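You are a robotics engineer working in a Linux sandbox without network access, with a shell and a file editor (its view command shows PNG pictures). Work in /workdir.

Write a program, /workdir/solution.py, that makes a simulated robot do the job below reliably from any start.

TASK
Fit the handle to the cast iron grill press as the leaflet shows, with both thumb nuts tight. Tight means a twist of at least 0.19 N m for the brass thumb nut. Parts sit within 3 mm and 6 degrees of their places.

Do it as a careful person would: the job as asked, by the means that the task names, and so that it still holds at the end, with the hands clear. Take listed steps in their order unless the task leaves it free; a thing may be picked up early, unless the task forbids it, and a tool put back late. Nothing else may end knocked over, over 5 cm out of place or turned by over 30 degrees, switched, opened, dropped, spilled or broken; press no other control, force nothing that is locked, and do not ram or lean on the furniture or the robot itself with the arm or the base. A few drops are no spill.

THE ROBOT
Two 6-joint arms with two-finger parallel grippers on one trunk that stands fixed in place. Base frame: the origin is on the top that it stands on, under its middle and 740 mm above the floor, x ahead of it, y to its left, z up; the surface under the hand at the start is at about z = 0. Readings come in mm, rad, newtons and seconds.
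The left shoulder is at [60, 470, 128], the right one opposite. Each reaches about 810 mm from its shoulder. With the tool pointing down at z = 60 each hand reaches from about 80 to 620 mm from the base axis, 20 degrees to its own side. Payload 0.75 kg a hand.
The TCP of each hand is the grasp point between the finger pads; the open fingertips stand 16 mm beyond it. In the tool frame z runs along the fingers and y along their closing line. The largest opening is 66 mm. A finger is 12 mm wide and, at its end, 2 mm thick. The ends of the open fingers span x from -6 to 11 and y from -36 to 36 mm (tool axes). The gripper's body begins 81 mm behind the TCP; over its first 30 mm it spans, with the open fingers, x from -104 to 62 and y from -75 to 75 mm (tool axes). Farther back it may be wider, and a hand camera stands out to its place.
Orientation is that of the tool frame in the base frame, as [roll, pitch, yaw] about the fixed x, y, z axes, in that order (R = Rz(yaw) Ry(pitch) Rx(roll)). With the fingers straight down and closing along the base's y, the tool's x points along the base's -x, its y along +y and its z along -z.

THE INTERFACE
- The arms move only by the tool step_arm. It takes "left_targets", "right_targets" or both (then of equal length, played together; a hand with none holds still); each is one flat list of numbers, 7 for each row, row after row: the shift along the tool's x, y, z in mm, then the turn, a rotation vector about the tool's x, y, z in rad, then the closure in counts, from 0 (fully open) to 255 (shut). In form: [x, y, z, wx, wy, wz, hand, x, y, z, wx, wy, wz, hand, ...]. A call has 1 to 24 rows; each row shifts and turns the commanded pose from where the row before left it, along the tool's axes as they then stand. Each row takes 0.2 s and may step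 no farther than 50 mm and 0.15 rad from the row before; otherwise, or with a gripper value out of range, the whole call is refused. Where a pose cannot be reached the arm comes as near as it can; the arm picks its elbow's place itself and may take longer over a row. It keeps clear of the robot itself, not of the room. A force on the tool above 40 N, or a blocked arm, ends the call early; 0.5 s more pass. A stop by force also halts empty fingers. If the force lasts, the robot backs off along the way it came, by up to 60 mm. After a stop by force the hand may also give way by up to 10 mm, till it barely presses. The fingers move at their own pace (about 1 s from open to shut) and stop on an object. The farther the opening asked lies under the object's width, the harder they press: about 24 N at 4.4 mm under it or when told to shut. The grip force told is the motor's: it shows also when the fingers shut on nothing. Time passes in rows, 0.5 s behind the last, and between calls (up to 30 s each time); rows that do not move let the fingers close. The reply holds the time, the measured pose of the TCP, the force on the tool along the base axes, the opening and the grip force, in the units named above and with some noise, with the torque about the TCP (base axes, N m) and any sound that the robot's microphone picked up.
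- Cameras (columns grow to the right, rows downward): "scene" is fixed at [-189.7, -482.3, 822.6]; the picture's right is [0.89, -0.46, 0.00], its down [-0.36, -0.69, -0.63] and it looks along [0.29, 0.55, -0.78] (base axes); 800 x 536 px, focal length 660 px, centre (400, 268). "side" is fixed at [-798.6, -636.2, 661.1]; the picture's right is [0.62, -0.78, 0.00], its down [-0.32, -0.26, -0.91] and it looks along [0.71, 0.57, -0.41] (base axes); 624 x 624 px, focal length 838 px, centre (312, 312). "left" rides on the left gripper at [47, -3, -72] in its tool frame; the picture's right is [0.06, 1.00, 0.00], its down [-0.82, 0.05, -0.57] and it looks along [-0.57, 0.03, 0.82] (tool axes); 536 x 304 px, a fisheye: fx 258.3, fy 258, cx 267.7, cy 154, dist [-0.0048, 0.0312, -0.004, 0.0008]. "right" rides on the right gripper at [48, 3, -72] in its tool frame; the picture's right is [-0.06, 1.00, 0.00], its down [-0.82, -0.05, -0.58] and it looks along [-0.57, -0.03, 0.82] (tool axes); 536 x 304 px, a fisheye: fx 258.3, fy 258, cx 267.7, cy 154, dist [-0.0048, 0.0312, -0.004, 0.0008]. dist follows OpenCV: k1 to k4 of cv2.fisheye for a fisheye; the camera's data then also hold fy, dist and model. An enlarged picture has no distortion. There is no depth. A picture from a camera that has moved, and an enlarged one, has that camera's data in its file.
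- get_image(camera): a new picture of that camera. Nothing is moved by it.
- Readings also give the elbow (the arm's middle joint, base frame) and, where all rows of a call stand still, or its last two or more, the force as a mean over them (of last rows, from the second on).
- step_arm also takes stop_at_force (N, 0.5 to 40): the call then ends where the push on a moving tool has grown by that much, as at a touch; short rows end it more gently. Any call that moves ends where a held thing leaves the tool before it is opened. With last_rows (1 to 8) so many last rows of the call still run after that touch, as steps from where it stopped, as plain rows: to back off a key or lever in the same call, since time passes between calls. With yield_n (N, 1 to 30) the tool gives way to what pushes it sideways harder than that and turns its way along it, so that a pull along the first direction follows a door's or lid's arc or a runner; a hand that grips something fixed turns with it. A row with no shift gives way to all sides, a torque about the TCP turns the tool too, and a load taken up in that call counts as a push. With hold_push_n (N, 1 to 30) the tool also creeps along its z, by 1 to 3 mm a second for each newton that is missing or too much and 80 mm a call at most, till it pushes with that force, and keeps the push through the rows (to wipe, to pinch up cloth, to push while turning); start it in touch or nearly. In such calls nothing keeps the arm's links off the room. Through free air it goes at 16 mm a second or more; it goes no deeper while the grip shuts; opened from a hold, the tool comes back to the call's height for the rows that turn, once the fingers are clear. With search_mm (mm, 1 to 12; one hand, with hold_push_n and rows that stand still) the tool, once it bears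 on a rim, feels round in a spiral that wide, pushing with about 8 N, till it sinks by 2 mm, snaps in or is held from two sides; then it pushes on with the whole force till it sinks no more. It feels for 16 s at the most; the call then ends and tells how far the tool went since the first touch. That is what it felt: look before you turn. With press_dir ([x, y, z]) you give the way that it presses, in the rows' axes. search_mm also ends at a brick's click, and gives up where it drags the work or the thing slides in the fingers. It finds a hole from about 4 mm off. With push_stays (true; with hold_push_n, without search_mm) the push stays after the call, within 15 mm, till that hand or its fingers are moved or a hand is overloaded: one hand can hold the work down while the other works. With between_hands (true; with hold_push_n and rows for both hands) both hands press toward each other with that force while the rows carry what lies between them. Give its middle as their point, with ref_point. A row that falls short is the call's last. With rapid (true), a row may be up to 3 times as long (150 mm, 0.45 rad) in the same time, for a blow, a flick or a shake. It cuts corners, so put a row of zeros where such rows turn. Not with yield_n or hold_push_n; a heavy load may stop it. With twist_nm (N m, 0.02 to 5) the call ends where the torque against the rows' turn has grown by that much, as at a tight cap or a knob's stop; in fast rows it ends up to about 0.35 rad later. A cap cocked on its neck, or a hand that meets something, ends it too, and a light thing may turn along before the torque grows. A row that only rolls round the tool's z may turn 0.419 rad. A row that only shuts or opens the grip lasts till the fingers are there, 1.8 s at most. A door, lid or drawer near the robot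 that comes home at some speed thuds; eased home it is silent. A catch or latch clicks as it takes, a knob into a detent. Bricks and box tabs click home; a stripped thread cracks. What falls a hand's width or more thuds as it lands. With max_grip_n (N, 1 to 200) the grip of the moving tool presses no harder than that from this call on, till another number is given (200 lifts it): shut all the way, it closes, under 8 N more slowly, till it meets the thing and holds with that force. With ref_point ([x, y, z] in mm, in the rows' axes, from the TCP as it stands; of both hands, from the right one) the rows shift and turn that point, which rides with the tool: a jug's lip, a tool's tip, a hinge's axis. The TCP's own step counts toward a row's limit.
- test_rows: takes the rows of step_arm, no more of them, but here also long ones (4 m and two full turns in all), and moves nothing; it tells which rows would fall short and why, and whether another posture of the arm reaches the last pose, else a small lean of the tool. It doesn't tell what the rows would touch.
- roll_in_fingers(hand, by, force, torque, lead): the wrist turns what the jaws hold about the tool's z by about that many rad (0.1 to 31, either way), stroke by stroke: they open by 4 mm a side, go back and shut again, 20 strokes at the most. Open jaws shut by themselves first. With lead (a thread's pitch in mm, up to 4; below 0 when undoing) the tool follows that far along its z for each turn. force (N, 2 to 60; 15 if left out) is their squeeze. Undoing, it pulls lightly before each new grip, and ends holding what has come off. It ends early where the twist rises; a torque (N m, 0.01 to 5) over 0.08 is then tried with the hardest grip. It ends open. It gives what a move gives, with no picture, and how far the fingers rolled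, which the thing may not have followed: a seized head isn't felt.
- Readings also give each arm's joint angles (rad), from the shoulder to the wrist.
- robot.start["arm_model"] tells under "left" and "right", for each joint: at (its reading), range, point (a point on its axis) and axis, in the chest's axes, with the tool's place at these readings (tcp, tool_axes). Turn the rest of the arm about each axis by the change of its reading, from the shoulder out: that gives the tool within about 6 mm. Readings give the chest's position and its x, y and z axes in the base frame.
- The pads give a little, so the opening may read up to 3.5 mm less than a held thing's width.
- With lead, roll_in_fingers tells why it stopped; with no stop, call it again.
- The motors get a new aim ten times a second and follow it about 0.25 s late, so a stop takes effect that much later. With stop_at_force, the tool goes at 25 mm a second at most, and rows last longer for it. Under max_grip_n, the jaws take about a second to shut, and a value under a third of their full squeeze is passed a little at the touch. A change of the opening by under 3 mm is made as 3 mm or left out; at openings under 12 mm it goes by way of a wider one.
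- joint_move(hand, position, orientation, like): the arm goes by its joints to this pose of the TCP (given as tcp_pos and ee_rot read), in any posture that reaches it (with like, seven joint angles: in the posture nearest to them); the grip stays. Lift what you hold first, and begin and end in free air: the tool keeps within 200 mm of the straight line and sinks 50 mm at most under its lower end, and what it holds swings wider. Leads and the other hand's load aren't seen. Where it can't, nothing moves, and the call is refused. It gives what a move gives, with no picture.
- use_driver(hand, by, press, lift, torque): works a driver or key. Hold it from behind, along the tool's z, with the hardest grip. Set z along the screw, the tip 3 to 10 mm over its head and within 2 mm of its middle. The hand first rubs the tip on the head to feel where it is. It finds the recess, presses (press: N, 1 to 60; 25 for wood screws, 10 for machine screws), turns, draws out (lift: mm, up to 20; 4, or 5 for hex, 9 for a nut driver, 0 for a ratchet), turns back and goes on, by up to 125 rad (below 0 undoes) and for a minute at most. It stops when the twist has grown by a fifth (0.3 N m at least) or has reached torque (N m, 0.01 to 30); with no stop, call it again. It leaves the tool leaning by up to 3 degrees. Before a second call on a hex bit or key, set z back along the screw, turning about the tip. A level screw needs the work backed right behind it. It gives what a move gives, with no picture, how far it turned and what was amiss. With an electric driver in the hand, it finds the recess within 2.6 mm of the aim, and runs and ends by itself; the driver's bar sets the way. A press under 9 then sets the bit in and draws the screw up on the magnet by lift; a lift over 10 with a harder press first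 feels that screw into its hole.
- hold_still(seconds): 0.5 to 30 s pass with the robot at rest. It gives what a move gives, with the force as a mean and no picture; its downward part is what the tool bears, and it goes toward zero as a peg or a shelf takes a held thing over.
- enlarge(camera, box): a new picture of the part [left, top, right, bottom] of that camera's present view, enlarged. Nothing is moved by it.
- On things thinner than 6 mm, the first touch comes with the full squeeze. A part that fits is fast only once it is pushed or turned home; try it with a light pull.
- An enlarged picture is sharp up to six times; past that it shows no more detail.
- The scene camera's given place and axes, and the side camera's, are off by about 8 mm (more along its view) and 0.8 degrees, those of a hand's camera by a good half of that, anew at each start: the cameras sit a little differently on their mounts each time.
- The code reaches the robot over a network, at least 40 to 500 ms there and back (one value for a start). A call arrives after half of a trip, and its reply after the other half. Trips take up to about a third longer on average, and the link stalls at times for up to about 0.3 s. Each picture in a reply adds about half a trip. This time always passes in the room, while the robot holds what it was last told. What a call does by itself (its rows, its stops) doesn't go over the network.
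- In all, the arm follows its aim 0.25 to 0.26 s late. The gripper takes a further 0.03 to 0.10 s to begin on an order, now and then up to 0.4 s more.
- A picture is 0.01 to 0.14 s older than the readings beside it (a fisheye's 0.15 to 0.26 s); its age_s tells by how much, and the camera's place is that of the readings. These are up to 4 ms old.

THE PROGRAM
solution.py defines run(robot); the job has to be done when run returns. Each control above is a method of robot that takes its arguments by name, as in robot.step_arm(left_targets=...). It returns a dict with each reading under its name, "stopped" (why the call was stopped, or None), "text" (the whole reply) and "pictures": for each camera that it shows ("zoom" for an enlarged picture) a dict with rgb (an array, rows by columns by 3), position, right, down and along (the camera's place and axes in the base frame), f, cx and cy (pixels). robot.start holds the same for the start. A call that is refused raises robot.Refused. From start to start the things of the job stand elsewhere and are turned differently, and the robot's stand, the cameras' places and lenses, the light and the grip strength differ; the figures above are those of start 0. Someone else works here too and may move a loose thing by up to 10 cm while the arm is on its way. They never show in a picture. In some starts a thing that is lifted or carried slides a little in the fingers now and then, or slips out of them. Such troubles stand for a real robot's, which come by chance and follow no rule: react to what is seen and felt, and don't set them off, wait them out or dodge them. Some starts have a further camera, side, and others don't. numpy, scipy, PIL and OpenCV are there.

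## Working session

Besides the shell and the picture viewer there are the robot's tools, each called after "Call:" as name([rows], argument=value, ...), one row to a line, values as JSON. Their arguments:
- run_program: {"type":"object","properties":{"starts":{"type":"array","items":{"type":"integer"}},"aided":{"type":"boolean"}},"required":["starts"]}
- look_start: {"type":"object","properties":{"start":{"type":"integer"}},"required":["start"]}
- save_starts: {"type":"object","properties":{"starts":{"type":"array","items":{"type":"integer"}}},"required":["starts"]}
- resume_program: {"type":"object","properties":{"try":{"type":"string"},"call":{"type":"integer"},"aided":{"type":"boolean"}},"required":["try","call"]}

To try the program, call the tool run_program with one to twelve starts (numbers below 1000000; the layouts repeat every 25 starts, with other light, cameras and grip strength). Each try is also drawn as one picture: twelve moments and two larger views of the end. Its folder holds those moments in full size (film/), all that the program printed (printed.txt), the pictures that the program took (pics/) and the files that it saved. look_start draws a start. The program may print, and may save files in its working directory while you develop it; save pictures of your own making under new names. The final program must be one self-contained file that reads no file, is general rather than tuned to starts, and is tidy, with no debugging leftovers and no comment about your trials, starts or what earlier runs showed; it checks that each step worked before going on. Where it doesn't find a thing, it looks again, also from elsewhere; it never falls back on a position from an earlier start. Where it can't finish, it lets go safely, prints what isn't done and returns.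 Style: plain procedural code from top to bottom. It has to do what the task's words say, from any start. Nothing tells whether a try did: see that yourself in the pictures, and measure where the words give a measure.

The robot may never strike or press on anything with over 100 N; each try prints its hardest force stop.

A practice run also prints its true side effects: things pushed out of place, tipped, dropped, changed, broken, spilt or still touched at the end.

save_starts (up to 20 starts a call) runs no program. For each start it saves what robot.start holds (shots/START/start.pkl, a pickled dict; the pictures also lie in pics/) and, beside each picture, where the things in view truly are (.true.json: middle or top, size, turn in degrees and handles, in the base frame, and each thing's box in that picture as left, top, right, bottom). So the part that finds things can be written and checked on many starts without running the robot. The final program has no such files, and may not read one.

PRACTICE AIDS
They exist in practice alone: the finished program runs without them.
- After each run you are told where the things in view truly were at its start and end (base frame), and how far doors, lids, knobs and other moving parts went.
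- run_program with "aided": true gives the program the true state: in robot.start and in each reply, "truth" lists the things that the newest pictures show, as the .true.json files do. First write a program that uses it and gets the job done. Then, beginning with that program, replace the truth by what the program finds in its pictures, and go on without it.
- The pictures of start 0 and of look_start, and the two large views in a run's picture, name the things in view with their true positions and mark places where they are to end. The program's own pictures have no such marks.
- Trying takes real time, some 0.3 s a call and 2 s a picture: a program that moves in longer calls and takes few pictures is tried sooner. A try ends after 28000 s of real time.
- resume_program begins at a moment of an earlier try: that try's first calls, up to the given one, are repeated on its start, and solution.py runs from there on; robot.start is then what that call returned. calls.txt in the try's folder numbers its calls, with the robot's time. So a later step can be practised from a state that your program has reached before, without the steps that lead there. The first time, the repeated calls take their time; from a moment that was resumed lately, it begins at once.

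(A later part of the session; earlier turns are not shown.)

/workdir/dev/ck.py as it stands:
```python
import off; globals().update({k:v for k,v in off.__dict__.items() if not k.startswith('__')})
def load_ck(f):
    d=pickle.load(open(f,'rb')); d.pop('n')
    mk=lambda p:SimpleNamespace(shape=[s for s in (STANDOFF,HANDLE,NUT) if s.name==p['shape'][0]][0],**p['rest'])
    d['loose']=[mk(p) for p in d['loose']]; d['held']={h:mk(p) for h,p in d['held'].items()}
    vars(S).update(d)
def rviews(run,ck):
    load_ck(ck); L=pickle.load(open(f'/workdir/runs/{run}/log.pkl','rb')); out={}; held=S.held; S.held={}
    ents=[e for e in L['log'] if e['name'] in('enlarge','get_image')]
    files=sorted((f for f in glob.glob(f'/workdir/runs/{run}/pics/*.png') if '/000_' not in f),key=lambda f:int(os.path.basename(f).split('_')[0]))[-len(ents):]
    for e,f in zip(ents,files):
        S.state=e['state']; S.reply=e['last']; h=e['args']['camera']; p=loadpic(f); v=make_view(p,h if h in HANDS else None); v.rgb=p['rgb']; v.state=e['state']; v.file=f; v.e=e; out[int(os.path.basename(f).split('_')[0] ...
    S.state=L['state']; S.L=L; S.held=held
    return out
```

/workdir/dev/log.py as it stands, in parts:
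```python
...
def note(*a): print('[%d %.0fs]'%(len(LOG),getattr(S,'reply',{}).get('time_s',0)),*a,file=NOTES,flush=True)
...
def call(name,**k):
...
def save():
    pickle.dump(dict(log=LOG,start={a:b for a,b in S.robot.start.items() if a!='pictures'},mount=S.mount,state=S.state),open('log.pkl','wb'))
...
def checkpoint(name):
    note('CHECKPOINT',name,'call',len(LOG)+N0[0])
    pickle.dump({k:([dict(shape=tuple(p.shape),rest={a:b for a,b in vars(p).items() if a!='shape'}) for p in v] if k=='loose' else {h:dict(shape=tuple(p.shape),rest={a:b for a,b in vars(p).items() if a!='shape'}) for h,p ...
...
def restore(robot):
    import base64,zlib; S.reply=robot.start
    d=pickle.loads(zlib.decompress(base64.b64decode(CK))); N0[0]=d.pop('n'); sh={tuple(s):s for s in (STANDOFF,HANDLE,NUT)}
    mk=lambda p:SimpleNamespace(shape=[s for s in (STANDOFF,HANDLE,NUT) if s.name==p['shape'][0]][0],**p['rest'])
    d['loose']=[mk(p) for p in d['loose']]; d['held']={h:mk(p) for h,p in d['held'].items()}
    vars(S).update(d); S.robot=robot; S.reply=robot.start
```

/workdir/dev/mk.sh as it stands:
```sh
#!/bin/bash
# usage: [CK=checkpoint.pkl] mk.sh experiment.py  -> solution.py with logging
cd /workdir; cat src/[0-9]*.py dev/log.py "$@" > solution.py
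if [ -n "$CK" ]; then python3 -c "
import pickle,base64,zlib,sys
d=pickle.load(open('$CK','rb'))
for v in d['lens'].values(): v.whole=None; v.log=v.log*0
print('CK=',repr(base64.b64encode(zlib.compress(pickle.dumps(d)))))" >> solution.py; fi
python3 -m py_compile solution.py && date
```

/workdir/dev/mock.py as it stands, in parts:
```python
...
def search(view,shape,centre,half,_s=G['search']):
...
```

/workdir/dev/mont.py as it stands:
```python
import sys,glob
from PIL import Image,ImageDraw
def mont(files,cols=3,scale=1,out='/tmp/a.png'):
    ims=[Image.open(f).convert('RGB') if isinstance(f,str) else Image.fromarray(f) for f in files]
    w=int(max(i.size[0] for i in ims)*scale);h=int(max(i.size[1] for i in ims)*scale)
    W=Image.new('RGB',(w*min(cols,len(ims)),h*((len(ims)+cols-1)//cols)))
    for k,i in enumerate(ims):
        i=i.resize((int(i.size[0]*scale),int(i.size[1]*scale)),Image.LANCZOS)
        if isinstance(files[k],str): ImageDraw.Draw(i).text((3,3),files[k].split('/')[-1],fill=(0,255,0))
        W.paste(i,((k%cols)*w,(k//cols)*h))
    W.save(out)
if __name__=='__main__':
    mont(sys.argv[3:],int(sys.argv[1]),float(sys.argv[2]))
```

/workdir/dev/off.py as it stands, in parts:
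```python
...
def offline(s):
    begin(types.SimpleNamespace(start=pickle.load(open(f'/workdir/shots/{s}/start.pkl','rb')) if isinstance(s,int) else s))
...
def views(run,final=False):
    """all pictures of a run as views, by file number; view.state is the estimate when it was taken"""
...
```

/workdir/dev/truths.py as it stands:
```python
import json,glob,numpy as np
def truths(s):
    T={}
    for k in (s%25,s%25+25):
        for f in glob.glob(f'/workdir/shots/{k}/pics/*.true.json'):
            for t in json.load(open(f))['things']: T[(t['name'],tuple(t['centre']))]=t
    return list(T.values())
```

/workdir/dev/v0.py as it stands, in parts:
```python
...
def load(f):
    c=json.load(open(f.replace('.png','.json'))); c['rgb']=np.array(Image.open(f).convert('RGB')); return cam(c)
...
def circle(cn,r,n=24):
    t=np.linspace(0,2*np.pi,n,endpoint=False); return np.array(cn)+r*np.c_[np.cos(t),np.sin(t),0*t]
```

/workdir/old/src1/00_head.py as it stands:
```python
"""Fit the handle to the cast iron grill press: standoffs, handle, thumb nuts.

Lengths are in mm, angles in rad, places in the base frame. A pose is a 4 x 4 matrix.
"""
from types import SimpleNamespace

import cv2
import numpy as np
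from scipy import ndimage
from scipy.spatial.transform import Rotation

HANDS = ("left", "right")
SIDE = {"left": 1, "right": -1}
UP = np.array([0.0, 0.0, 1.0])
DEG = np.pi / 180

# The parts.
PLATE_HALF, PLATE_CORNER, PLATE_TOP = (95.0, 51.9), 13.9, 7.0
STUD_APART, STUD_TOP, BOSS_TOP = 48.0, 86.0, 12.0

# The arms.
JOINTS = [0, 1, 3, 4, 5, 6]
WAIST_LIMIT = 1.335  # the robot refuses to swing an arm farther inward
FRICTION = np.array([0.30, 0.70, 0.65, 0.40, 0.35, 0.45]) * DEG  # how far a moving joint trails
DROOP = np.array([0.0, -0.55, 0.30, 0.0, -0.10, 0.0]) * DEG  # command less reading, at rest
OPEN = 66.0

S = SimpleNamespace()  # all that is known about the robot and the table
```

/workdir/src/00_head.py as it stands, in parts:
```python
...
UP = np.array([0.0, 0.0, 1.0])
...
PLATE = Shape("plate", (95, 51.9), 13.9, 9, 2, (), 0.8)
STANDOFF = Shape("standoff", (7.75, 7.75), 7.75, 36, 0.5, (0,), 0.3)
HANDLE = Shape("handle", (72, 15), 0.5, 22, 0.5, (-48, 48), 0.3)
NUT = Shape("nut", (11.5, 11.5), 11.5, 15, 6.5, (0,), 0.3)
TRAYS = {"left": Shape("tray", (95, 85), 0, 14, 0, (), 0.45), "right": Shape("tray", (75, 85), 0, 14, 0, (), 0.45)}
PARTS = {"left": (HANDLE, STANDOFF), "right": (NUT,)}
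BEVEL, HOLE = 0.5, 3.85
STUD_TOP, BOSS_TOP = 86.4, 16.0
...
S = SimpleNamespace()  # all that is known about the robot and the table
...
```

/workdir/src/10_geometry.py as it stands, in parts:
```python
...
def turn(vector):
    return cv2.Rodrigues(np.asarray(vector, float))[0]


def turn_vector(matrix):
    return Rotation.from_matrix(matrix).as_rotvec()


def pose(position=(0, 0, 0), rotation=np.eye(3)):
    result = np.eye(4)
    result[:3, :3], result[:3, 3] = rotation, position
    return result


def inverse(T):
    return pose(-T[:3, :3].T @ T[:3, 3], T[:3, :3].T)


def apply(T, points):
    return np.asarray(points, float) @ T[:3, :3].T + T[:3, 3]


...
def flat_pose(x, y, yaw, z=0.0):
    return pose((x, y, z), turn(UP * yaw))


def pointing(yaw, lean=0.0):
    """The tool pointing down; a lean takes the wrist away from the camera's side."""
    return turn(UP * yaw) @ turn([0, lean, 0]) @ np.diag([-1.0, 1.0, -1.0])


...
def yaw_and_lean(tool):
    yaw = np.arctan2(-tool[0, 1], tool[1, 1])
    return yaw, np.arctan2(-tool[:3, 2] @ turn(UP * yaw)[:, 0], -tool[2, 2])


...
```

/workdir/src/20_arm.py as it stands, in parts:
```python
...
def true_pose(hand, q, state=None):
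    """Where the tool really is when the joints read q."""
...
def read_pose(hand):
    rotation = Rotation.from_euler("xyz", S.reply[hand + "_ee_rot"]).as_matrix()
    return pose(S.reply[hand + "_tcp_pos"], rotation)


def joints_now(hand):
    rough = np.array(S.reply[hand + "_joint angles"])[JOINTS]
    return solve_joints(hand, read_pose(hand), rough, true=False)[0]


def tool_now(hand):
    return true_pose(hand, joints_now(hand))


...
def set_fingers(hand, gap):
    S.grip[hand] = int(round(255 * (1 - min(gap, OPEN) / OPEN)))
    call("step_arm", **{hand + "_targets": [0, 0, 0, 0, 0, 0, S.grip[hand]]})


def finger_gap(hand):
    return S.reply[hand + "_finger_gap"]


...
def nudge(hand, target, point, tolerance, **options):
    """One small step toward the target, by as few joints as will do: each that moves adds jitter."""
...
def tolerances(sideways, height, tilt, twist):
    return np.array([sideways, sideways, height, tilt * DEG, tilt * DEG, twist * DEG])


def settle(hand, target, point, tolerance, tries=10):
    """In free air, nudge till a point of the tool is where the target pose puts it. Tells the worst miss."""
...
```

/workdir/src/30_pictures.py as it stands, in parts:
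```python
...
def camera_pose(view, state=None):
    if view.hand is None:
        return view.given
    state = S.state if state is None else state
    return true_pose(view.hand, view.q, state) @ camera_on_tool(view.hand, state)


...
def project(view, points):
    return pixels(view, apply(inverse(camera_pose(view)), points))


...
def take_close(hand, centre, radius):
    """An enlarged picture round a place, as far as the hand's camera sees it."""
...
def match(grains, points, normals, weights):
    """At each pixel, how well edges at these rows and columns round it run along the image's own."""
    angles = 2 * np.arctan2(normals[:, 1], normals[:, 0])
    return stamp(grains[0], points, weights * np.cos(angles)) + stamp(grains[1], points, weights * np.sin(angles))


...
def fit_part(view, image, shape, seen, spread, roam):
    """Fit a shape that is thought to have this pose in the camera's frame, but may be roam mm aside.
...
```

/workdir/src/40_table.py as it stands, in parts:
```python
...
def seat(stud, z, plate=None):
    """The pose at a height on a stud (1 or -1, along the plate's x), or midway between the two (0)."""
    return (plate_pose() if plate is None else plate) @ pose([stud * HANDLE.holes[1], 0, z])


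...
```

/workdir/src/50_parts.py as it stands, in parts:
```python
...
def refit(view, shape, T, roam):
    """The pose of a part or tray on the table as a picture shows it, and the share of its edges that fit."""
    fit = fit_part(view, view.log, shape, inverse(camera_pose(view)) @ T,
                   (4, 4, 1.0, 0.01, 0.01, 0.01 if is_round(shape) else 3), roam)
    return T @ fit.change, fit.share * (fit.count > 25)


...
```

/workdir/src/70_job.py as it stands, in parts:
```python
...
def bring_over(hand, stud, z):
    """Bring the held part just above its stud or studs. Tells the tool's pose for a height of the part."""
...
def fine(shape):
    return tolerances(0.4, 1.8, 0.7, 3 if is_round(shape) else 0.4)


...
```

View /workdir/runs/017_start12/film.png

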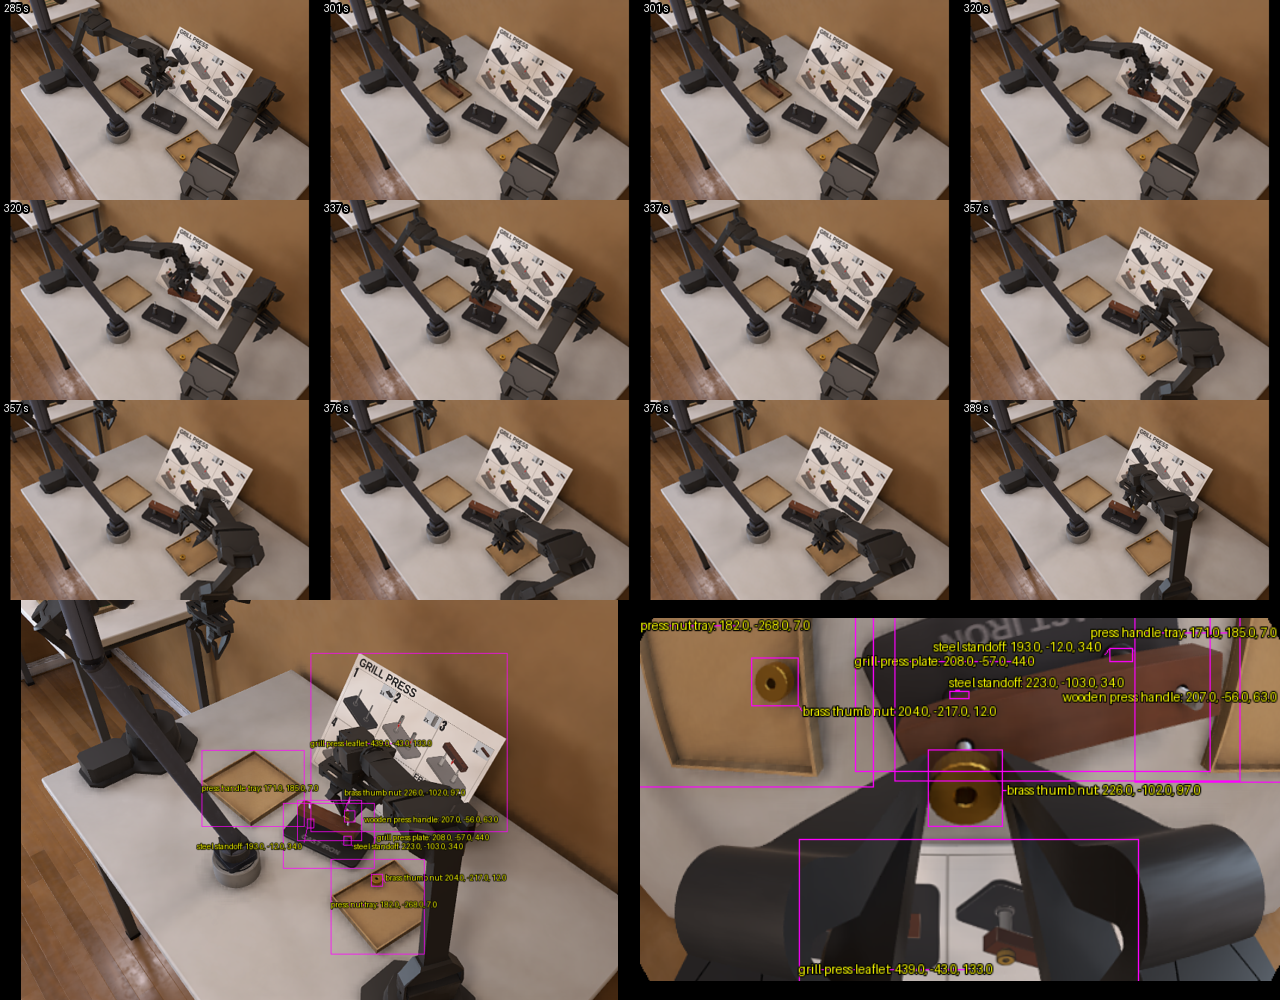

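```bash
cd /workdir && cat > /tmp/t.py <<'EOF'
import sys; sys.path.insert(0,'/workdir/dev')
from ck import *
V=rviews('017_start12','/workdir/runs/017_start12/ck_over.pkl')
def ortho(v,c,z,half=14,res=32):
    a=np.arange(-half,half,1/res); g=np.dstack([*np.meshgrid(a,a,indexing='ij'),np.zeros((len(a),)*2)])+[c[0],c[1],z]
    im=cv2.remap(v.rgb,project(v,g).astype(np.float32),None,cv2.INTER_CUBIC)
    return im
v=V[232]; S.state=v.state
print(camera_pose(v)[:3,3], v.focal, v.centre)
T,share=refit(v,NUT,flat_pose(129.1,-264.8,0,4),7); print(T[:3,3],share)
fit=fit_part(v,v.log,NUT,inverse(camera_pose(v))@flat_pose(129.1,-264.8,0,4),(4,4,.01,.01,.01,.01),7); c=(flat_pose(129.1,-264.8,0,4)@fit.change)[:3,3]; print(c,fit.share)
im=ortho(v,c,19)
for r in (3,4,11,12): 
    for a in np.arange(0,6.28,0.1): cv2.circle(im,(int(448+32*r*np.cos(a)),int(448+32*r*np.sin(a))),1,(0,255,0),-1)
Image.fromarray(im).save('/tmp/a.png')
EOF
python3 /tmp/t.py
```

```text
[  79.41 -263.24  141.66] [978.2 978.2] [261.5 511.7]
[ 127.97 -265.49    6.24] 0.6347826086956522
[ 129.16 -265.83    4.  ] 0.3652173913043478
```

View /tmp/a.png

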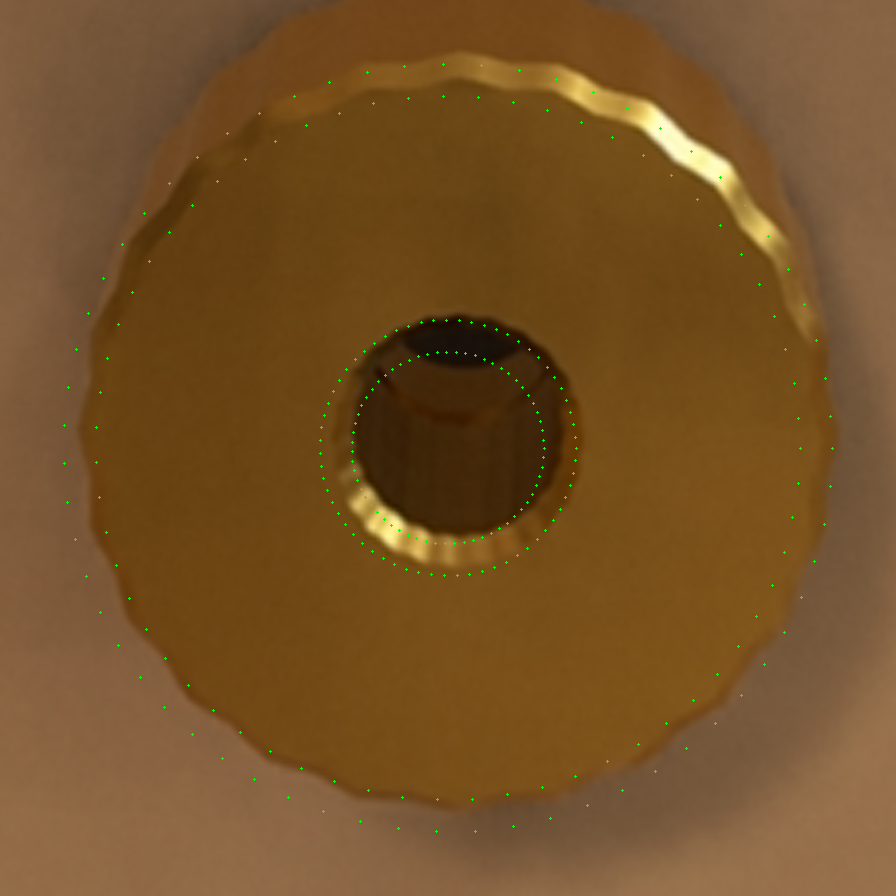

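```bash
cd /workdir && grep -n "pick\|held" runs/01[2-7]*/notes.txt | cut -c1-150; cat > /tmp/t.py <<'EOF'
import sys; sys.path.insert(0,'/workdir/dev')
from ck import *
import re
data=[]
for run in ('014_start1','014_start12','015_start1','015_start12','017_start12'):
    try:
        V=rviews(run,'/workdir/runs/017_start12/ck_over.pkl') if run.startswith('017') else views(run)
    except Exception as e: print(run,e); continue
    byn={v.e['n']:v for v in V.values()}
    for l in open(f'/workdir/runs/{run}/notes.txt'):
        m=re.match(r'\[(\d+) .*\] pick (\w+)',l)
        if m and m[2]!='handle':
            v=byn[int(m[1])]; S.state=v.state; sh=NUT if m[2]=='nut' else STANDOFF
            C=camera_pose(v); tool=true_pose(v.hand,v.q); 
            data.append((run,sh.name,v,C,tool))
pickle.dump([(r,n,vars(v),C,t) for r,n,v,C,t in data],open('/tmp/pre.pkl','wb'))
mont([d[2].rgb for d in data],4,0.5)
print([(d[0],d[1]) for d in data])
EOF
python3 /tmp/t.py
```

```text
runs/014_start1/notes.txt:25:[87 192s] pick standoff 3.3 [-0. 12.] 29.5 0.9 [-0.47 -0.51  2.38]
runs/014_start1/notes.txt:27:[93 202s] held 0.98 113 0 0 [-0.34 -0.1   0.11  0.29 -0.24  0.  ] 14.8
runs/014_start1/notes.txt:31:[99 210s] held 0.92 105 0 0 [ 0.05 -0.08  0.6   0.05  0.01 -0.  ] 14.8
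runs/014_start1/notes.txt:38:[116 241s] held 0.94 107 0 0 [-0.1   0.06  0.82 -0.08 -0.23 -0.  ] 14.8
runs/014_start1/notes.txt:45:[131 270s] held 0.94 107 0 0 [ 0.03 -0.04  0.04  0.05 -0.04  0.  ] 14.6
runs/014_start1/notes.txt:52:[144 296s] held 0.96 109 0 0 [ 0.01 -0.03  0.14  0.05  0.2  -0.  ] 14.6
runs/014_start1/notes.txt:59:[158 324s] held 0.91 104 0 0 [-0.01 -0.02  0.09  0.07  0.12 -0.  ] 14.6
runs/014_start12/notes.txt:25:[87 188s] pick standoff 3.3 [ 0. 12.] 29.5 0.88 [-0.21  0.07  2.09]
runs/014_start12/notes.txt:27:[94 199s] held 0.97 112 0 0 [ 0.02 -0.44  0.31  0.36  0.18 -0.  ] 14.4
runs/014_start12/notes.txt:31:[100 206s] held 0.95 109 0 0 [-0.02  0.02  0.33  0.06 -0.09  0.  ] 14.4
runs/014_start12/notes.txt:38:[119 239s] held 0.97 112 0 0 [-0.07 -0.04  0.08  0.11 -0.33  0.  ] 14.4
runs/014_start12/notes.txt:45:[133 265s] held 0.99 114 0 0 [-0.17 -0.07  0.21  0.24 -0.45  0.  ] 14.4
runs/014_start12/notes.txt:52:[144 286s] held 0.96 110 0 0 [-0.02 -0.06 -0.16  0.08 -0.39  0.  ] 14.4
runs/014_start12/notes.txt:59:[155 308s] held 0.97 112 0 0 [-0.07 -0.01 -0.02  0.12 -0.5   0.  ] 14.4
runs/015_start1/notes.txt:25:[86 189s] pick standoff 4.0 [ 0. 12.] 29.5 0.92 [-0.56 -0.25  2.18]
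runs/015_start1/notes.txt:27:[91 198s] held 0.98 113 0 0 [ 0.19  0.02 -1.   -0.01 -0.29 -0.  ] 14.8
runs/015_start1/notes.txt:31:[97 204s] held 0.97 111 0 0 [ 0.15 -0.13  0.37  0.08  0.1  -0.  ] 14.8
runs/015_start1/notes.txt:37:[114 238s] pick standoff 4.0 [ -0. -18.] 29.5 0.74 [-1.45  0.14  1.12]
runs/015_start1/notes.txt:39:[122 253s]    <step_arm> ['stopped in row 5 (left hand): the held thing left the tool; the commanded pose is now the meas
runs/015_start1/notes.txt:43:[136 279s] pick standoff 4.0 [ -0. -18.] 29.5 0.74 [-1.35  0.67  1.  ]
runs/015_start1/notes.txt:45:[142 290s] held 0.93 99 0 0 [ 1.22 -0.12 -0.83  0.1  -0.92  0.  ] 14.6
runs/015_start1/notes.txt:49:[148 299s] held 0.95 101 0 0 [ 0.11 -0.06 -0.18 -0.07  0.36  0.  ] 14.6
runs/015_start1/notes.txt:59:[177 358s] pick handle 3.9 [-10.05  12.  ] 44 0.86 [ 0.48 -0.3   0.17]
runs/015_start1/notes.txt:61:[182 367s] held 0.85 227 0 0 [-0.23  0.05  0.06  0.03  0.01  0.18] 29.1
runs/015_start1/notes.txt:106:[261 502s]    <joint_move> ['stopped (left hand): the held thing left the tool; the commanded pose is now the measured o
runs/015_start12/notes.txt:25:[87 185s] pick standoff 4.0 [ 0. 24.] 29.5 0.98 [ 0.4  -0.1   2.28]
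runs/015_start12/notes.txt:27:[93 194s] held 0.99 109 0 0 [ 0.18 -0.35 -1.02  0.21 -0.22  0.  ] 14.5
runs/015_start12/notes.txt:31:[99 201s] held 0.95 105 0 0 [ 0.01 -0.18  0.18  0.14 -0.    0.  ] 14.5
runs/015_start12/notes.txt:39:[128 254s] pick standoff 4.0 [-0. -0.] 29.5 0.73 [-0.62  0.57  1.99]
runs/015_start12/notes.txt:41:[133 262s] held 0.94 109 0 0 [-0.37 -0.5   0.05  0.27 -0.62  0.  ] 14.4
runs/015_start12/notes.txt:45:[139 268s] held 0.86 100 0 0 [ 0.2   0.04 -0.21 -0.    0.16  0.  ] 14.4
runs/015_start12/notes.txt:51:[153 300s] pick handle 3.6 [-85.62  -6.  ] 44 0.89 [1.52 1.84 0.21]
runs/015_start12/notes.txt:53:[159 309s] held 0.79 213 -25 0 [ 0.73  0.38 -1.17 -0.03  0.51  0.03] 29.0
runs/017_start12/notes.txt:2:[8 301s] pick handle 3.6 [-85.58  -6.  ] 44 0.87 [1.39 1.37 0.04]
runs/017_start12/notes.txt:4:[15 312s] held 0.8 220 0 0 [ 0.01  0.39 -0.29 -0.04  0.62  0.12] 29.0
runs/017_start12/notes.txt:10:[25 325s] held 0.86 236 0 0 [-0.02  0.01  0.01 -0.1  -0.15  0.04] 29.0
runs/017_start12/notes.txt:16:[47 367s] pick nut 4.0 [0. 0.] 37.0 0.63 [-1.08 -0.73  2.34]
runs/017_start12/notes.txt:18:[53 376s] held 0.77 89 0 0 [ 1.73  0.39 -0.27 -0.08  1.01  0.  ] 21.8
runs/017_start12/notes.txt:23:[59 383s] held 0.74 86 -25 0 [-0.01 -0.1  -0.14  0.06 -0.02  0.  ] 21.8
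[('014_start1', 'standoff'), ('014_start12', 'standoff'), ('015_start1', 'standoff'), ('015_start1', 'standoff'), ('015_start1', 'standoff'), ('015_start12', 'standoff'), ('015_start12', 'standoff'), ('017_start12', 'nut')]
```

View /tmp/a.png

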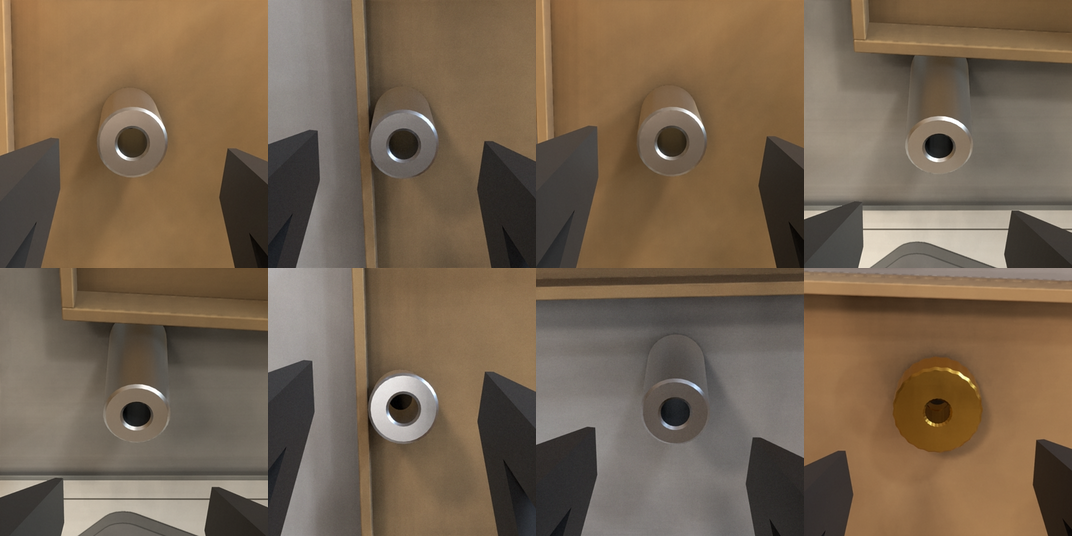

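```bash
cd /workdir && cat > /tmp/t.py <<'EOF'
import sys; sys.path.insert(0,'/workdir/dev')
from ck import *
offline(12)
D=pickle.load(open('/tmp/pre.pkl','rb')); ims=[]
for k,(run,name,v,C,tool) in enumerate(D):
    v=SimpleNamespace(**v); v.hand=None; v.given=C; sh=NUT if name=='nut' else STANDOFF
    z=0 if k in(3,4,6) else 4
    c=apply(tool,[0,0,0]); c=np.r_[c[:2],z]
    s,T=search(v,sh,c,30)[0]
    fit=fit_part(v,v.log,sh,inverse(C)@T,(4,4,.01,.01,.01,.01),3); T=T@fit.change
    f2=fit_part(v,v.log,sh,inverse(C)@T,(4,4,5,.01,.01,.01),3)
    print(run,name,T[:3,3],round(fit.share,2),f2.x[:3],round(f2.share,2),np.linalg.norm(C[:3,3]-apply(T,UP*sh.top)).round())
    half=sh.half[0]+2.25; res=220/half; a=np.arange(-220,220)/res
    g=np.dstack([*np.meshgrid(a,a,indexing='ij'),np.zeros((len(a),)*2)])+apply(T,UP*sh.top)
    im=cv2.remap(v.rgb,project(v,g).astype(np.float32),None,cv2.INTER_CUBIC)
    for r in (3.25,3.85,sh.half[0]-.5,sh.half[0]):
        for t in np.arange(0,6.28,0.2): cv2.circle(im,(int(220+res*r*np.cos(t)),int(220+res*r*np.sin(t))),1,(0,255,0),-1)
    ims.append(im)
mont([ims[i] for i in (0,3,5,6,1,7)],3)
EOF
python3 /tmp/t.py
```

```text
014_start1 standoff [123.13 126.17   4.  ] 0.59 [-0.45 -0.03  2.9 ] 0.98 129.0
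014_start12 standoff [143.58  98.05   4.  ] 0.55 [-0.43  0.03  2.36] 0.9 129.0
015_start1 standoff [122.58 126.56   4.  ] 0.57 [-0.5  -0.07  2.69] 0.91 130.0
015_start1 standoff [225.66 114.15   0.  ] 0.57 [-1.31 -0.13  1.89] 0.8 122.0
015_start1 standoff [226.   112.15   0.  ] 0.66 [-1.1  -0.05  1.73] 0.78 123.0
015_start12 standoff [144.34  97.82   4.  ] 0.55 [-0.13  0.07  2.65] 0.99 132.0
015_start12 standoff [277.85 163.12   0.  ] 0.5 [-0.73 -0.05  2.09] 0.77 127.0
017_start12 nut [ 128.84 -265.51    4.  ] 0.37 [-1.09  0.04  2.84] 0.72 132.0
```

View /tmp/a.png

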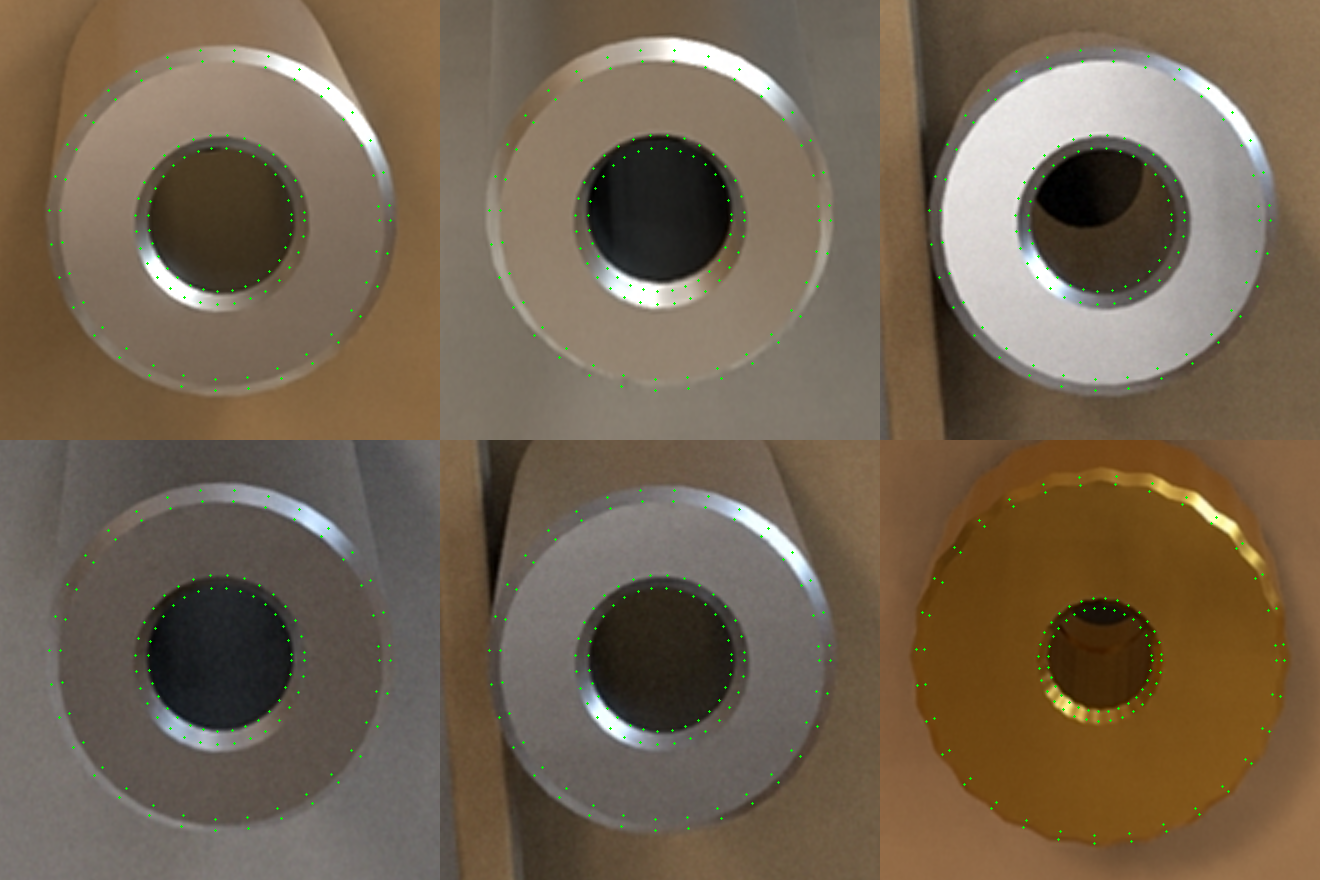

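```bash
cd /workdir && cat > /tmp/t.py <<'EOF'
import sys; sys.path.insert(0,'/workdir/dev')
from ck import *
import off
offline(12)
D=pickle.load(open('/tmp/pre.pkl','rb')); ims=[]
for rs,rn,bev,hole in ((8,11.8,.6,3.9),(7.95,11.75,.6,3.9),(8,11.8,.6,3.95),(7.95,11.75,.5,3.95),(8,11.85,.7,4)):
  off.BEVEL,off.HOLE=bev,hole; out=[]
  for k,(run,name,v,C,tool) in enumerate(D):
    v=SimpleNamespace(**v); v.hand=None; v.given=C; sh=NUT._replace(half=(rn,rn),corner=rn) if name=='nut' else STANDOFF._replace(half=(rs,rs),corner=rs)
    z=0 if k in(3,4,6) else 4
    c=apply(tool,[0,0,0]); c=np.r_[c[:2],z]
    s,T=search(v,sh,c,30)[0]
    f2=fit_part(v,v.log,sh,inverse(C)@T,(4,4,5,.01,.01,.01),3)
    out.append((f2.x[2],f2.share))
  print(rs,rn,bev,hole); print(np.array(out).T)
EOF
python3 /tmp/t.py
```

```text
8 11.8 0.6 3.9
[[-0.12 -0.54 -0.63 -0.64 -0.45 -0.57 -0.3  -0.09]
 [ 0.98  0.92  0.95  0.82  0.88  0.99  0.83  0.69]]
7.95 11.75 0.6 3.9
[[ 0.73  0.28  0.22 -0.05  0.    0.29  0.39  0.21]
 [ 0.98  0.92  0.94  0.82  0.84  0.98  0.83  0.65]]
8 11.8 0.6 3.95
[[-0.13 -0.55 -0.63 -0.76 -0.71 -0.62 -0.27 -0.42]
 [ 0.98  0.92  0.95  0.81  0.83  0.99  0.83  0.64]]
7.95 11.75 0.5 3.95
[[-0.29 -0.46 -0.57 -0.56 -0.47 -0.55 -0.41  0.19]
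 [ 0.98  0.91  0.94  0.82  0.84  0.98  0.83  0.68]]
8 11.85 0.7 4
[[ 0.18 -0.22 -0.41 -0.57 -0.33 -0.16  0.17 -0.22]
 [ 0.98  0.92  0.94  0.8   0.82  0.99  0.81  0.72]]
```

```bash
cd /workdir && sed -i 's/STANDOFF = Shape("standoff", (7.75, 7.75), 7.75, 36/STANDOFF = Shape("standoff", (8, 8), 8, 36/; s/NUT = Shape("nut", (11.5, 11.5), 11.5, 15/NUT = Shape("nut", (11.8, 11.8), 11.8, 15/; s/BEVEL, HOLE = 0.5, 3.85/BEVEL, HOLE = 0.6, 3.9/' src/00_head.py && cat > dev/e9.py <<'EOF'
def nut_seen(hand,stud,z):
    view=take_close(hand,seat(stud,z+15)[:3,3],30)
    fit=fit_part(view,view.whole,NUT,inverse(camera_pose(view))@seat(stud,z),(2,2,3,2,2,.01),4)
    note('   nut seen',(seat(stud,z)@fit.change)[:3,3]-seat(stud,0)[:3,3],fit.x[3:5],round(fit.share,2),[(t['centre'],t['yaw'],t['tilt']) for t in getattr(S,'truth',[]) if t['name'] in('brass thumb nut','grill press plate')])
def state(hand,stud):
    T=tool_now(hand); note('   tool',apply(T,[0,0,22])-seat(stud,0)[:3,3],np.degrees(T[:2,2]),'q6',round(joints_now(hand)[5],2),S.reply[hand+'_force'],S.reply[hand+'_torque'],finger_gap(hand),S.reply[hand+'_grasp_force'])
def run(robot):
    import traceback
    try:
        restore(robot); hand='right'
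        tool=bring_over(hand,1,74); part=S.held[hand]; note(part.pose[:3,3]); checkpoint('over')
        nudge(hand,tool(STUD_TOP-3),part.pose[:3,3],fine(NUT)); state(hand,1); nut_seen(hand,1,85); checkpoint('on')
        S.held.pop(hand); z=85
        for by in (3,6,12,25,25,25,10):
            r=call('roll_in_fingers',hand=hand,by=by,lead=1,torque=0.25); z-=by/6.28; state(hand,1); nut_seen(hand,1,max(z,74))
    except Exception: note(traceback.format_exc()); print(traceback.format_exc()[-400:])
    save()
EOF
CK=runs/017_start12/ck_nut.pkl dev/mk.sh dev/e9.py
```

```text
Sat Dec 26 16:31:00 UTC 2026
```

Call:
resume_program(try="017_start12", call=199, aided=true)

```text
start 12: the program ran to its end; ended at 698 s after 28 calls; force stops 0; side effects: none; picture: runs/018_start12/film.png
truly, at the start (base frame, mm): grill press plate middle [208.0, -57.0, 44.0], turned -71.0 degrees; wooden press handle middle [206.0, 188.0, 15.0], turned -86.0 degrees; steel standoff middle [278.0, 163.0, 18.0], turned 174.0 degrees; steel standoff middle [143.0, 100.0, 22.0], turned -176.0 degrees; brass thumb nut middle [204.0, -217.0, 12.0], turned -179.0 degrees; brass thumb nut middle [127.0, -264.0, 12.0], turned -128.0 degrees; grill press leaflet middle [439.0, -43.0, 133.0], turned -89.0 degrees; press handle tray middle [171.0, 185.0, 7.0], turned -86.0 degrees; press nut tray middle [182.0, -268.0, 7.0], turned -95.0 degrees
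truly, at the end (base frame, mm): grill press plate middle [204.0, -69.0, 44.0], turned -75.0 degrees; wooden press handle middle [203.0, -69.0, 63.0], turned -76.0 degrees; steel standoff middle [192.0, -23.0, 34.0], turned 178.0 degrees; steel standoff middle [216.0, -116.0, 34.0], turned -103.0 degrees; brass thumb nut middle [204.0, -217.0, 12.0], turned -179.0 degrees; brass thumb nut middle [216.0, -116.0, 81.0], turned 100.0 degrees; press nut tray middle [182.0, -268.0, 7.0], turned -95.0 degrees; grill press leaflet middle [439.0, -43.0, 133.0], turned -89.0 degrees; press handle tray middle [171.0, 185.0, 7.0], turned -86.0 degrees
```

```bash
cd /workdir; cat runs/018_start12/notes.txt; cat runs/018_start12/calls.txt | tail -30; python3 dev/mont.py 3 0.7 $(ls runs/018_start12/pics/*zoom.png | tail -8)
```

```text
[0 376s] over 3.0 3.0 [ 4.31 -1.01]
[4 383s] plate right True 0.91 71 0.3 [-0.24 -0.11  0.06  1.01 -0.88  1.52] [ 2.64 -0.9   0.88] [209.99 -57.24] -70.75
[5 383s] stud 1 True 0.92 60 0.5 [-0.21 -0.2   0.03]
[6 383s] held 0.78 90 0 0 [ 1.12  0.07 -1.2   0.02  0.26 -0.  ] 21.8
[12 395s] settled 0.7 [-0.12  0.25 -0.34  0.01  0.03 -0.06]
[12 395s] [-2.51  0.44 23.19]
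[12 395s] CHECKPOINT over call 211
[13 396s]    tool [-3.31 -0.28 83.73] [ 0.93 -0.64] q6 1.06 [0.4, 1.1, -1.2] [-0.03, -0.02, -0.02] 21.8 32.3
[14 396s]    nut seen [-0.38  0.33 82.26] [-0.58 -0.89] 0.75 [([208.0, -57.0, 44.0], -71.0, 0), ([204.0, -217.0, 12.0], -179.0, 0), ([224.0, -102.0, 89.0], -133.0, 1)]
[14 396s] CHECKPOINT on call 213
[15 413s]    <roll_in_fingers> ['fingers rolled: 3.002', 'strokes: 3'] None
[15 413s]    tool [-0.36 -1.06 82.87] [ 0.91 -0.05] q6 1.94 [2.0, 6.4, 0.5] [-0.11, 0.0, 0.11] 35.1 0.0
[16 413s]    nut seen [-0.73 -0.18 80.16] [-1.03  1.04] 0.78 [([208.0, -57.0, 44.0], -71.0, 0), ([204.0, -217.0, 12.0], -179.0, 0), ([223.0, -103.0, 87.0], 47.0, 0)]
[17 442s]    <roll_in_fingers> ['fingers rolled: 6.004', 'strokes: 3'] None
[17 442s]    tool [ 1.3  -0.97 82.47] [ 1.05 -0.09] q6 1.65 [-0.4, -1.9, 0.3] [-0.06, 0.0, 0.06] 36.3 0.0
[18 442s]    nut seen [-0.94 -0.34 78.98] [-0.92  0.47] 0.82 [([208.0, -57.0, 44.0], -71.0, 0), ([204.0, -217.0, 12.0], -179.0, 0), ([223.0, -103.0, 86.0], 78.0, 0)]
[19 498s]    <roll_in_fingers> ['fingers rolled: 12.008', 'strokes: 5'] None
[19 498s]    tool [ 1.89 -0.1  80.55] [ 1.57 -0.11] q6 1.06 [-0.7, -2.6, -1.0] [0.07, -0.05, 0.08] 55.2 0.0
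[20 498s]    nut seen [-0.61 -0.22 77.1 ] [-1.13  0.06] 0.83 [([208.0, -57.0, 44.0], -71.0, 0), ([204.0, -217.0, 12.0], -179.0, 0), ([224.0, -102.0, 84.0], 113.0, 0)]
[21 561s]    <roll_in_fingers> ['fingers rolled: 14.137', 'strokes: 8'] None
[21 561s]    tool [-0.22 -0.62 79.14] [ 1.06 -0.44] q6 2.6 [0.3, 0.2, -0.8] [0.1, -0.08, 0.0] 35.1 0.1
[22 561s]    nut seen [ 0.34  0.07 74.82] [0.1  0.58] 0.83 [([208.0, -57.0, 44.0], -71.0, 0), ([204.0, -217.0, 12.0], -179.0, 0), ([224.0, -103.0, 82.0], -12.0, 0)]
[23 614s]    <roll_in_fingers> ['fingers rolled: 4.136', 'strokes: 4', 'stopped: the twist at the wrist rose to the torque asked for'] the twist at the wrist rose to the torque asked for
[23 614s]    tool [ 6.26  1.6  78.2 ] [ 1.47 -0.86] q6 0.47 [-0.2, -1.6, -0.9] [0.1, -0.05, 0.04] 66.0 0.0
[24 614s]    nut seen [ 1.34 -0.56 74.26] [-1.22 -0.41] 0.73 [([210.0, -57.0, 44.0], -70.0, 0), ([204.0, -217.0, 12.0], -179.0, 0), ([226.0, -102.0, 81.0], 109.0, 0)]
[25 676s]    <roll_in_fingers> ['fingers rolled: 2.601', 'strokes: 5', 'stopped: the twist at the wrist rose to the torque asked for'] the twist at the wrist rose to the torque asked for
[25 676s]    tool [ 6.62  5.47 78.38] [ 1.95 -0.91] q6 -0.06 [0.4, -1.9, -0.6] [0.09, 0.04, 0.04] 66.0 0.1
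[26 676s]    nut seen [ 2.88 -0.35 74.13] [-1.32 -0.65] 0.84 [([211.0, -57.0, 44.0], -70.0, 0), ([204.0, -217.0, 12.0], -179.0, 0), ([227.0, -102.0, 81.0], 106.0, 0)]
[27 698s]    <roll_in_fingers> ['fingers rolled: 0.803', 'strokes: 1', 'stopped: the grip shut on nothing'] the grip shut on nothing
[27 698s]    tool [14.24 -0.39 77.04] [2.87 0.05] q6 0.58 [-0.8, -1.5, 1.7] [-0.09, 0.05, -0.01] 0.0 25.7
[28 698s]    nut seen [-2.82  0.81 72.89] [0.34 0.97] 0.11 [([204.0, -69.0, 44.0], -75.0, 0), ([204.0, -217.0, 12.0], -179.0, 0), ([216.0, -116.0, 81.0], 100.0, 0)]
198 376.2 s step_arm
199 376.5 s enlarge
200 379.5 s step_arm
201 380.5 s joint_move
202 383.1 s step_arm
203 383.4 s get_image
204 383.9 s enlarge
205 384.4 s enlarge
206 387.8 s step_arm
207 389.2 s step_arm
208 390.5 s step_arm
209 391.9 s step_arm
210 393.3 s step_arm
211 394.6 s step_arm
212 396.4 s step_arm
213 396.7 s enlarge
214 413.3 s roll_in_fingers
215 413.6 s enlarge
216 441.9 s roll_in_fingers
217 442.2 s enlarge
218 498.2 s roll_in_fingers
219 498.6 s enlarge
220 561.1 s roll_in_fingers
221 561.3 s enlarge
222 613.9 s roll_in_fingers
223 614.2 s enlarge
224 676.4 s roll_in_fingers
225 676.6 s enlarge
226 697.6 s roll_in_fingers
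227 697.8 s enlarge
```

View /tmp/a.png

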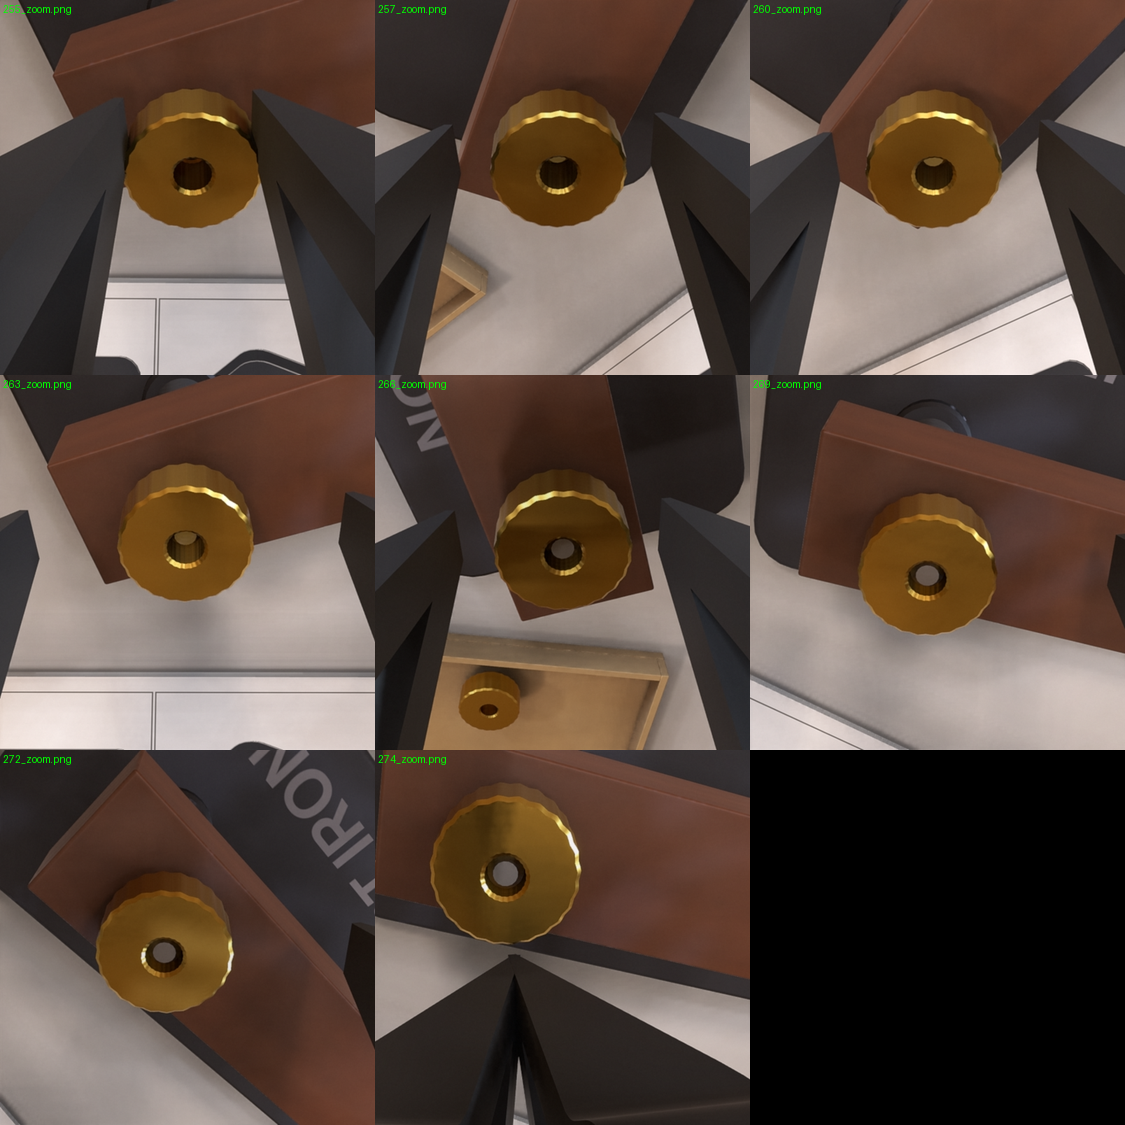

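```bash
cd /workdir && cat > dev/e10.py <<'EOF'
def nut_seen(hand,stud,z):
    view=take_close(hand,seat(stud,z+15)[:3,3],30)
    fit=fit_part(view,view.whole,NUT,inverse(camera_pose(view))@seat(stud,z),(2,2,3,2,2,.01),4)
    p=(seat(stud,z)@fit.change)[:3,3]-seat(stud,0)[:3,3]
    note('   nut seen',p,fit.x[3:5],round(fit.share,2),[(t['centre'],t['yaw'],t['tilt']) for t in getattr(S,'truth',[]) if t['name'] in('brass thumb nut','grill press plate') and t['centre'][2]>30])
    return p[2]
def state(hand,stud,tag=''):
    T=tool_now(hand); note('   tool',tag,apply(T,[0,0,16])-seat(stud,0)[:3,3],np.degrees(T[:2,2]),'q6',round(joints_now(hand)[5],3),'lead',round(np.degrees(turn_vector(read_pose(hand)[:3,:3].T@S.command[hand][:3,:3])[2]),2),S.reply[hand+'_force'],S.reply[hand+'_torque'],finger_gap(hand),S.reply[hand+'_grasp_force'])
def roll(hand,by,pace=0.41,still=0,**options):
    count=int(abs(by)/pace)+1
    r=call('step_arm',**{hand+'_targets':[0,0,0,0,0,by/count,S.grip[hand]]*count+[0,0,0,0,0,0,S.grip[hand]]*still},**options)
    S.command[hand]=read_pose(hand) if r['stopped'] else S.command[hand]@pose(rotation=turn([0,0,by]))
    return not r['stopped']
def centre(hand,stud,z):
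    T=tool_now(hand); target=pose(seat(stud,z+16)[:3,3],pointing(yaw_and_lean(T)[0]))
    return settle(hand,target,[0,0,12],tolerances(0.7,1,1.2,5),tries=4)
def run(robot):
    import traceback
    try:
        restore(robot); hand='right'
        S.held.pop(hand); set_fingers(hand,33); state(hand,1); z=nut_seen(hand,1,82)
        roll(hand,-2.8-joints_now(hand)[5]); state(hand,1,'back')
        for k in range(12):
            note('centre',centre(hand,1,max(z+2,78))); state(hand,1,'centred')
            set_fingers(hand,0); state(hand,1,'shut')
            if z<75.2: break
            ok=roll(hand,5.6,twist_nm=0.15); state(hand,1,'turned')
            set_fingers(hand,33); roll(hand,-2.8-joints_now(hand)[5]); state(hand,1,'back'); z=nut_seen(hand,1,z-0.9)
            if not ok: break
        checkpoint('near')
        for k in range(2):
            for j in range(2):
                ok=roll(hand,2.75,pace=0.125,twist_nm=0.1); state(hand,1,'slow')
                if not ok: break
            if not ok: break
            set_fingers(hand,33); roll(hand,-2.8-joints_now(hand)[5]); centre(hand,1,78); set_fingers(hand,0)
        nut_seen(hand,1,74); checkpoint('seated')
        for k in range(14):
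            if joints_now(hand)[5]>2.95: break
            roll(hand,0.04,still=2); state(hand,1,'step'); nut_seen(hand,1,74)
        set_fingers(hand,33); state(hand,1,'open'); nut_seen(hand,1,74)
    except Exception: note(traceback.format_exc()); print(traceback.format_exc()[-400:])
    save()
EOF
CK=runs/018_start12/ck_on.pkl dev/mk.sh dev/e10.py
```

```text
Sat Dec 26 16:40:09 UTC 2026
```

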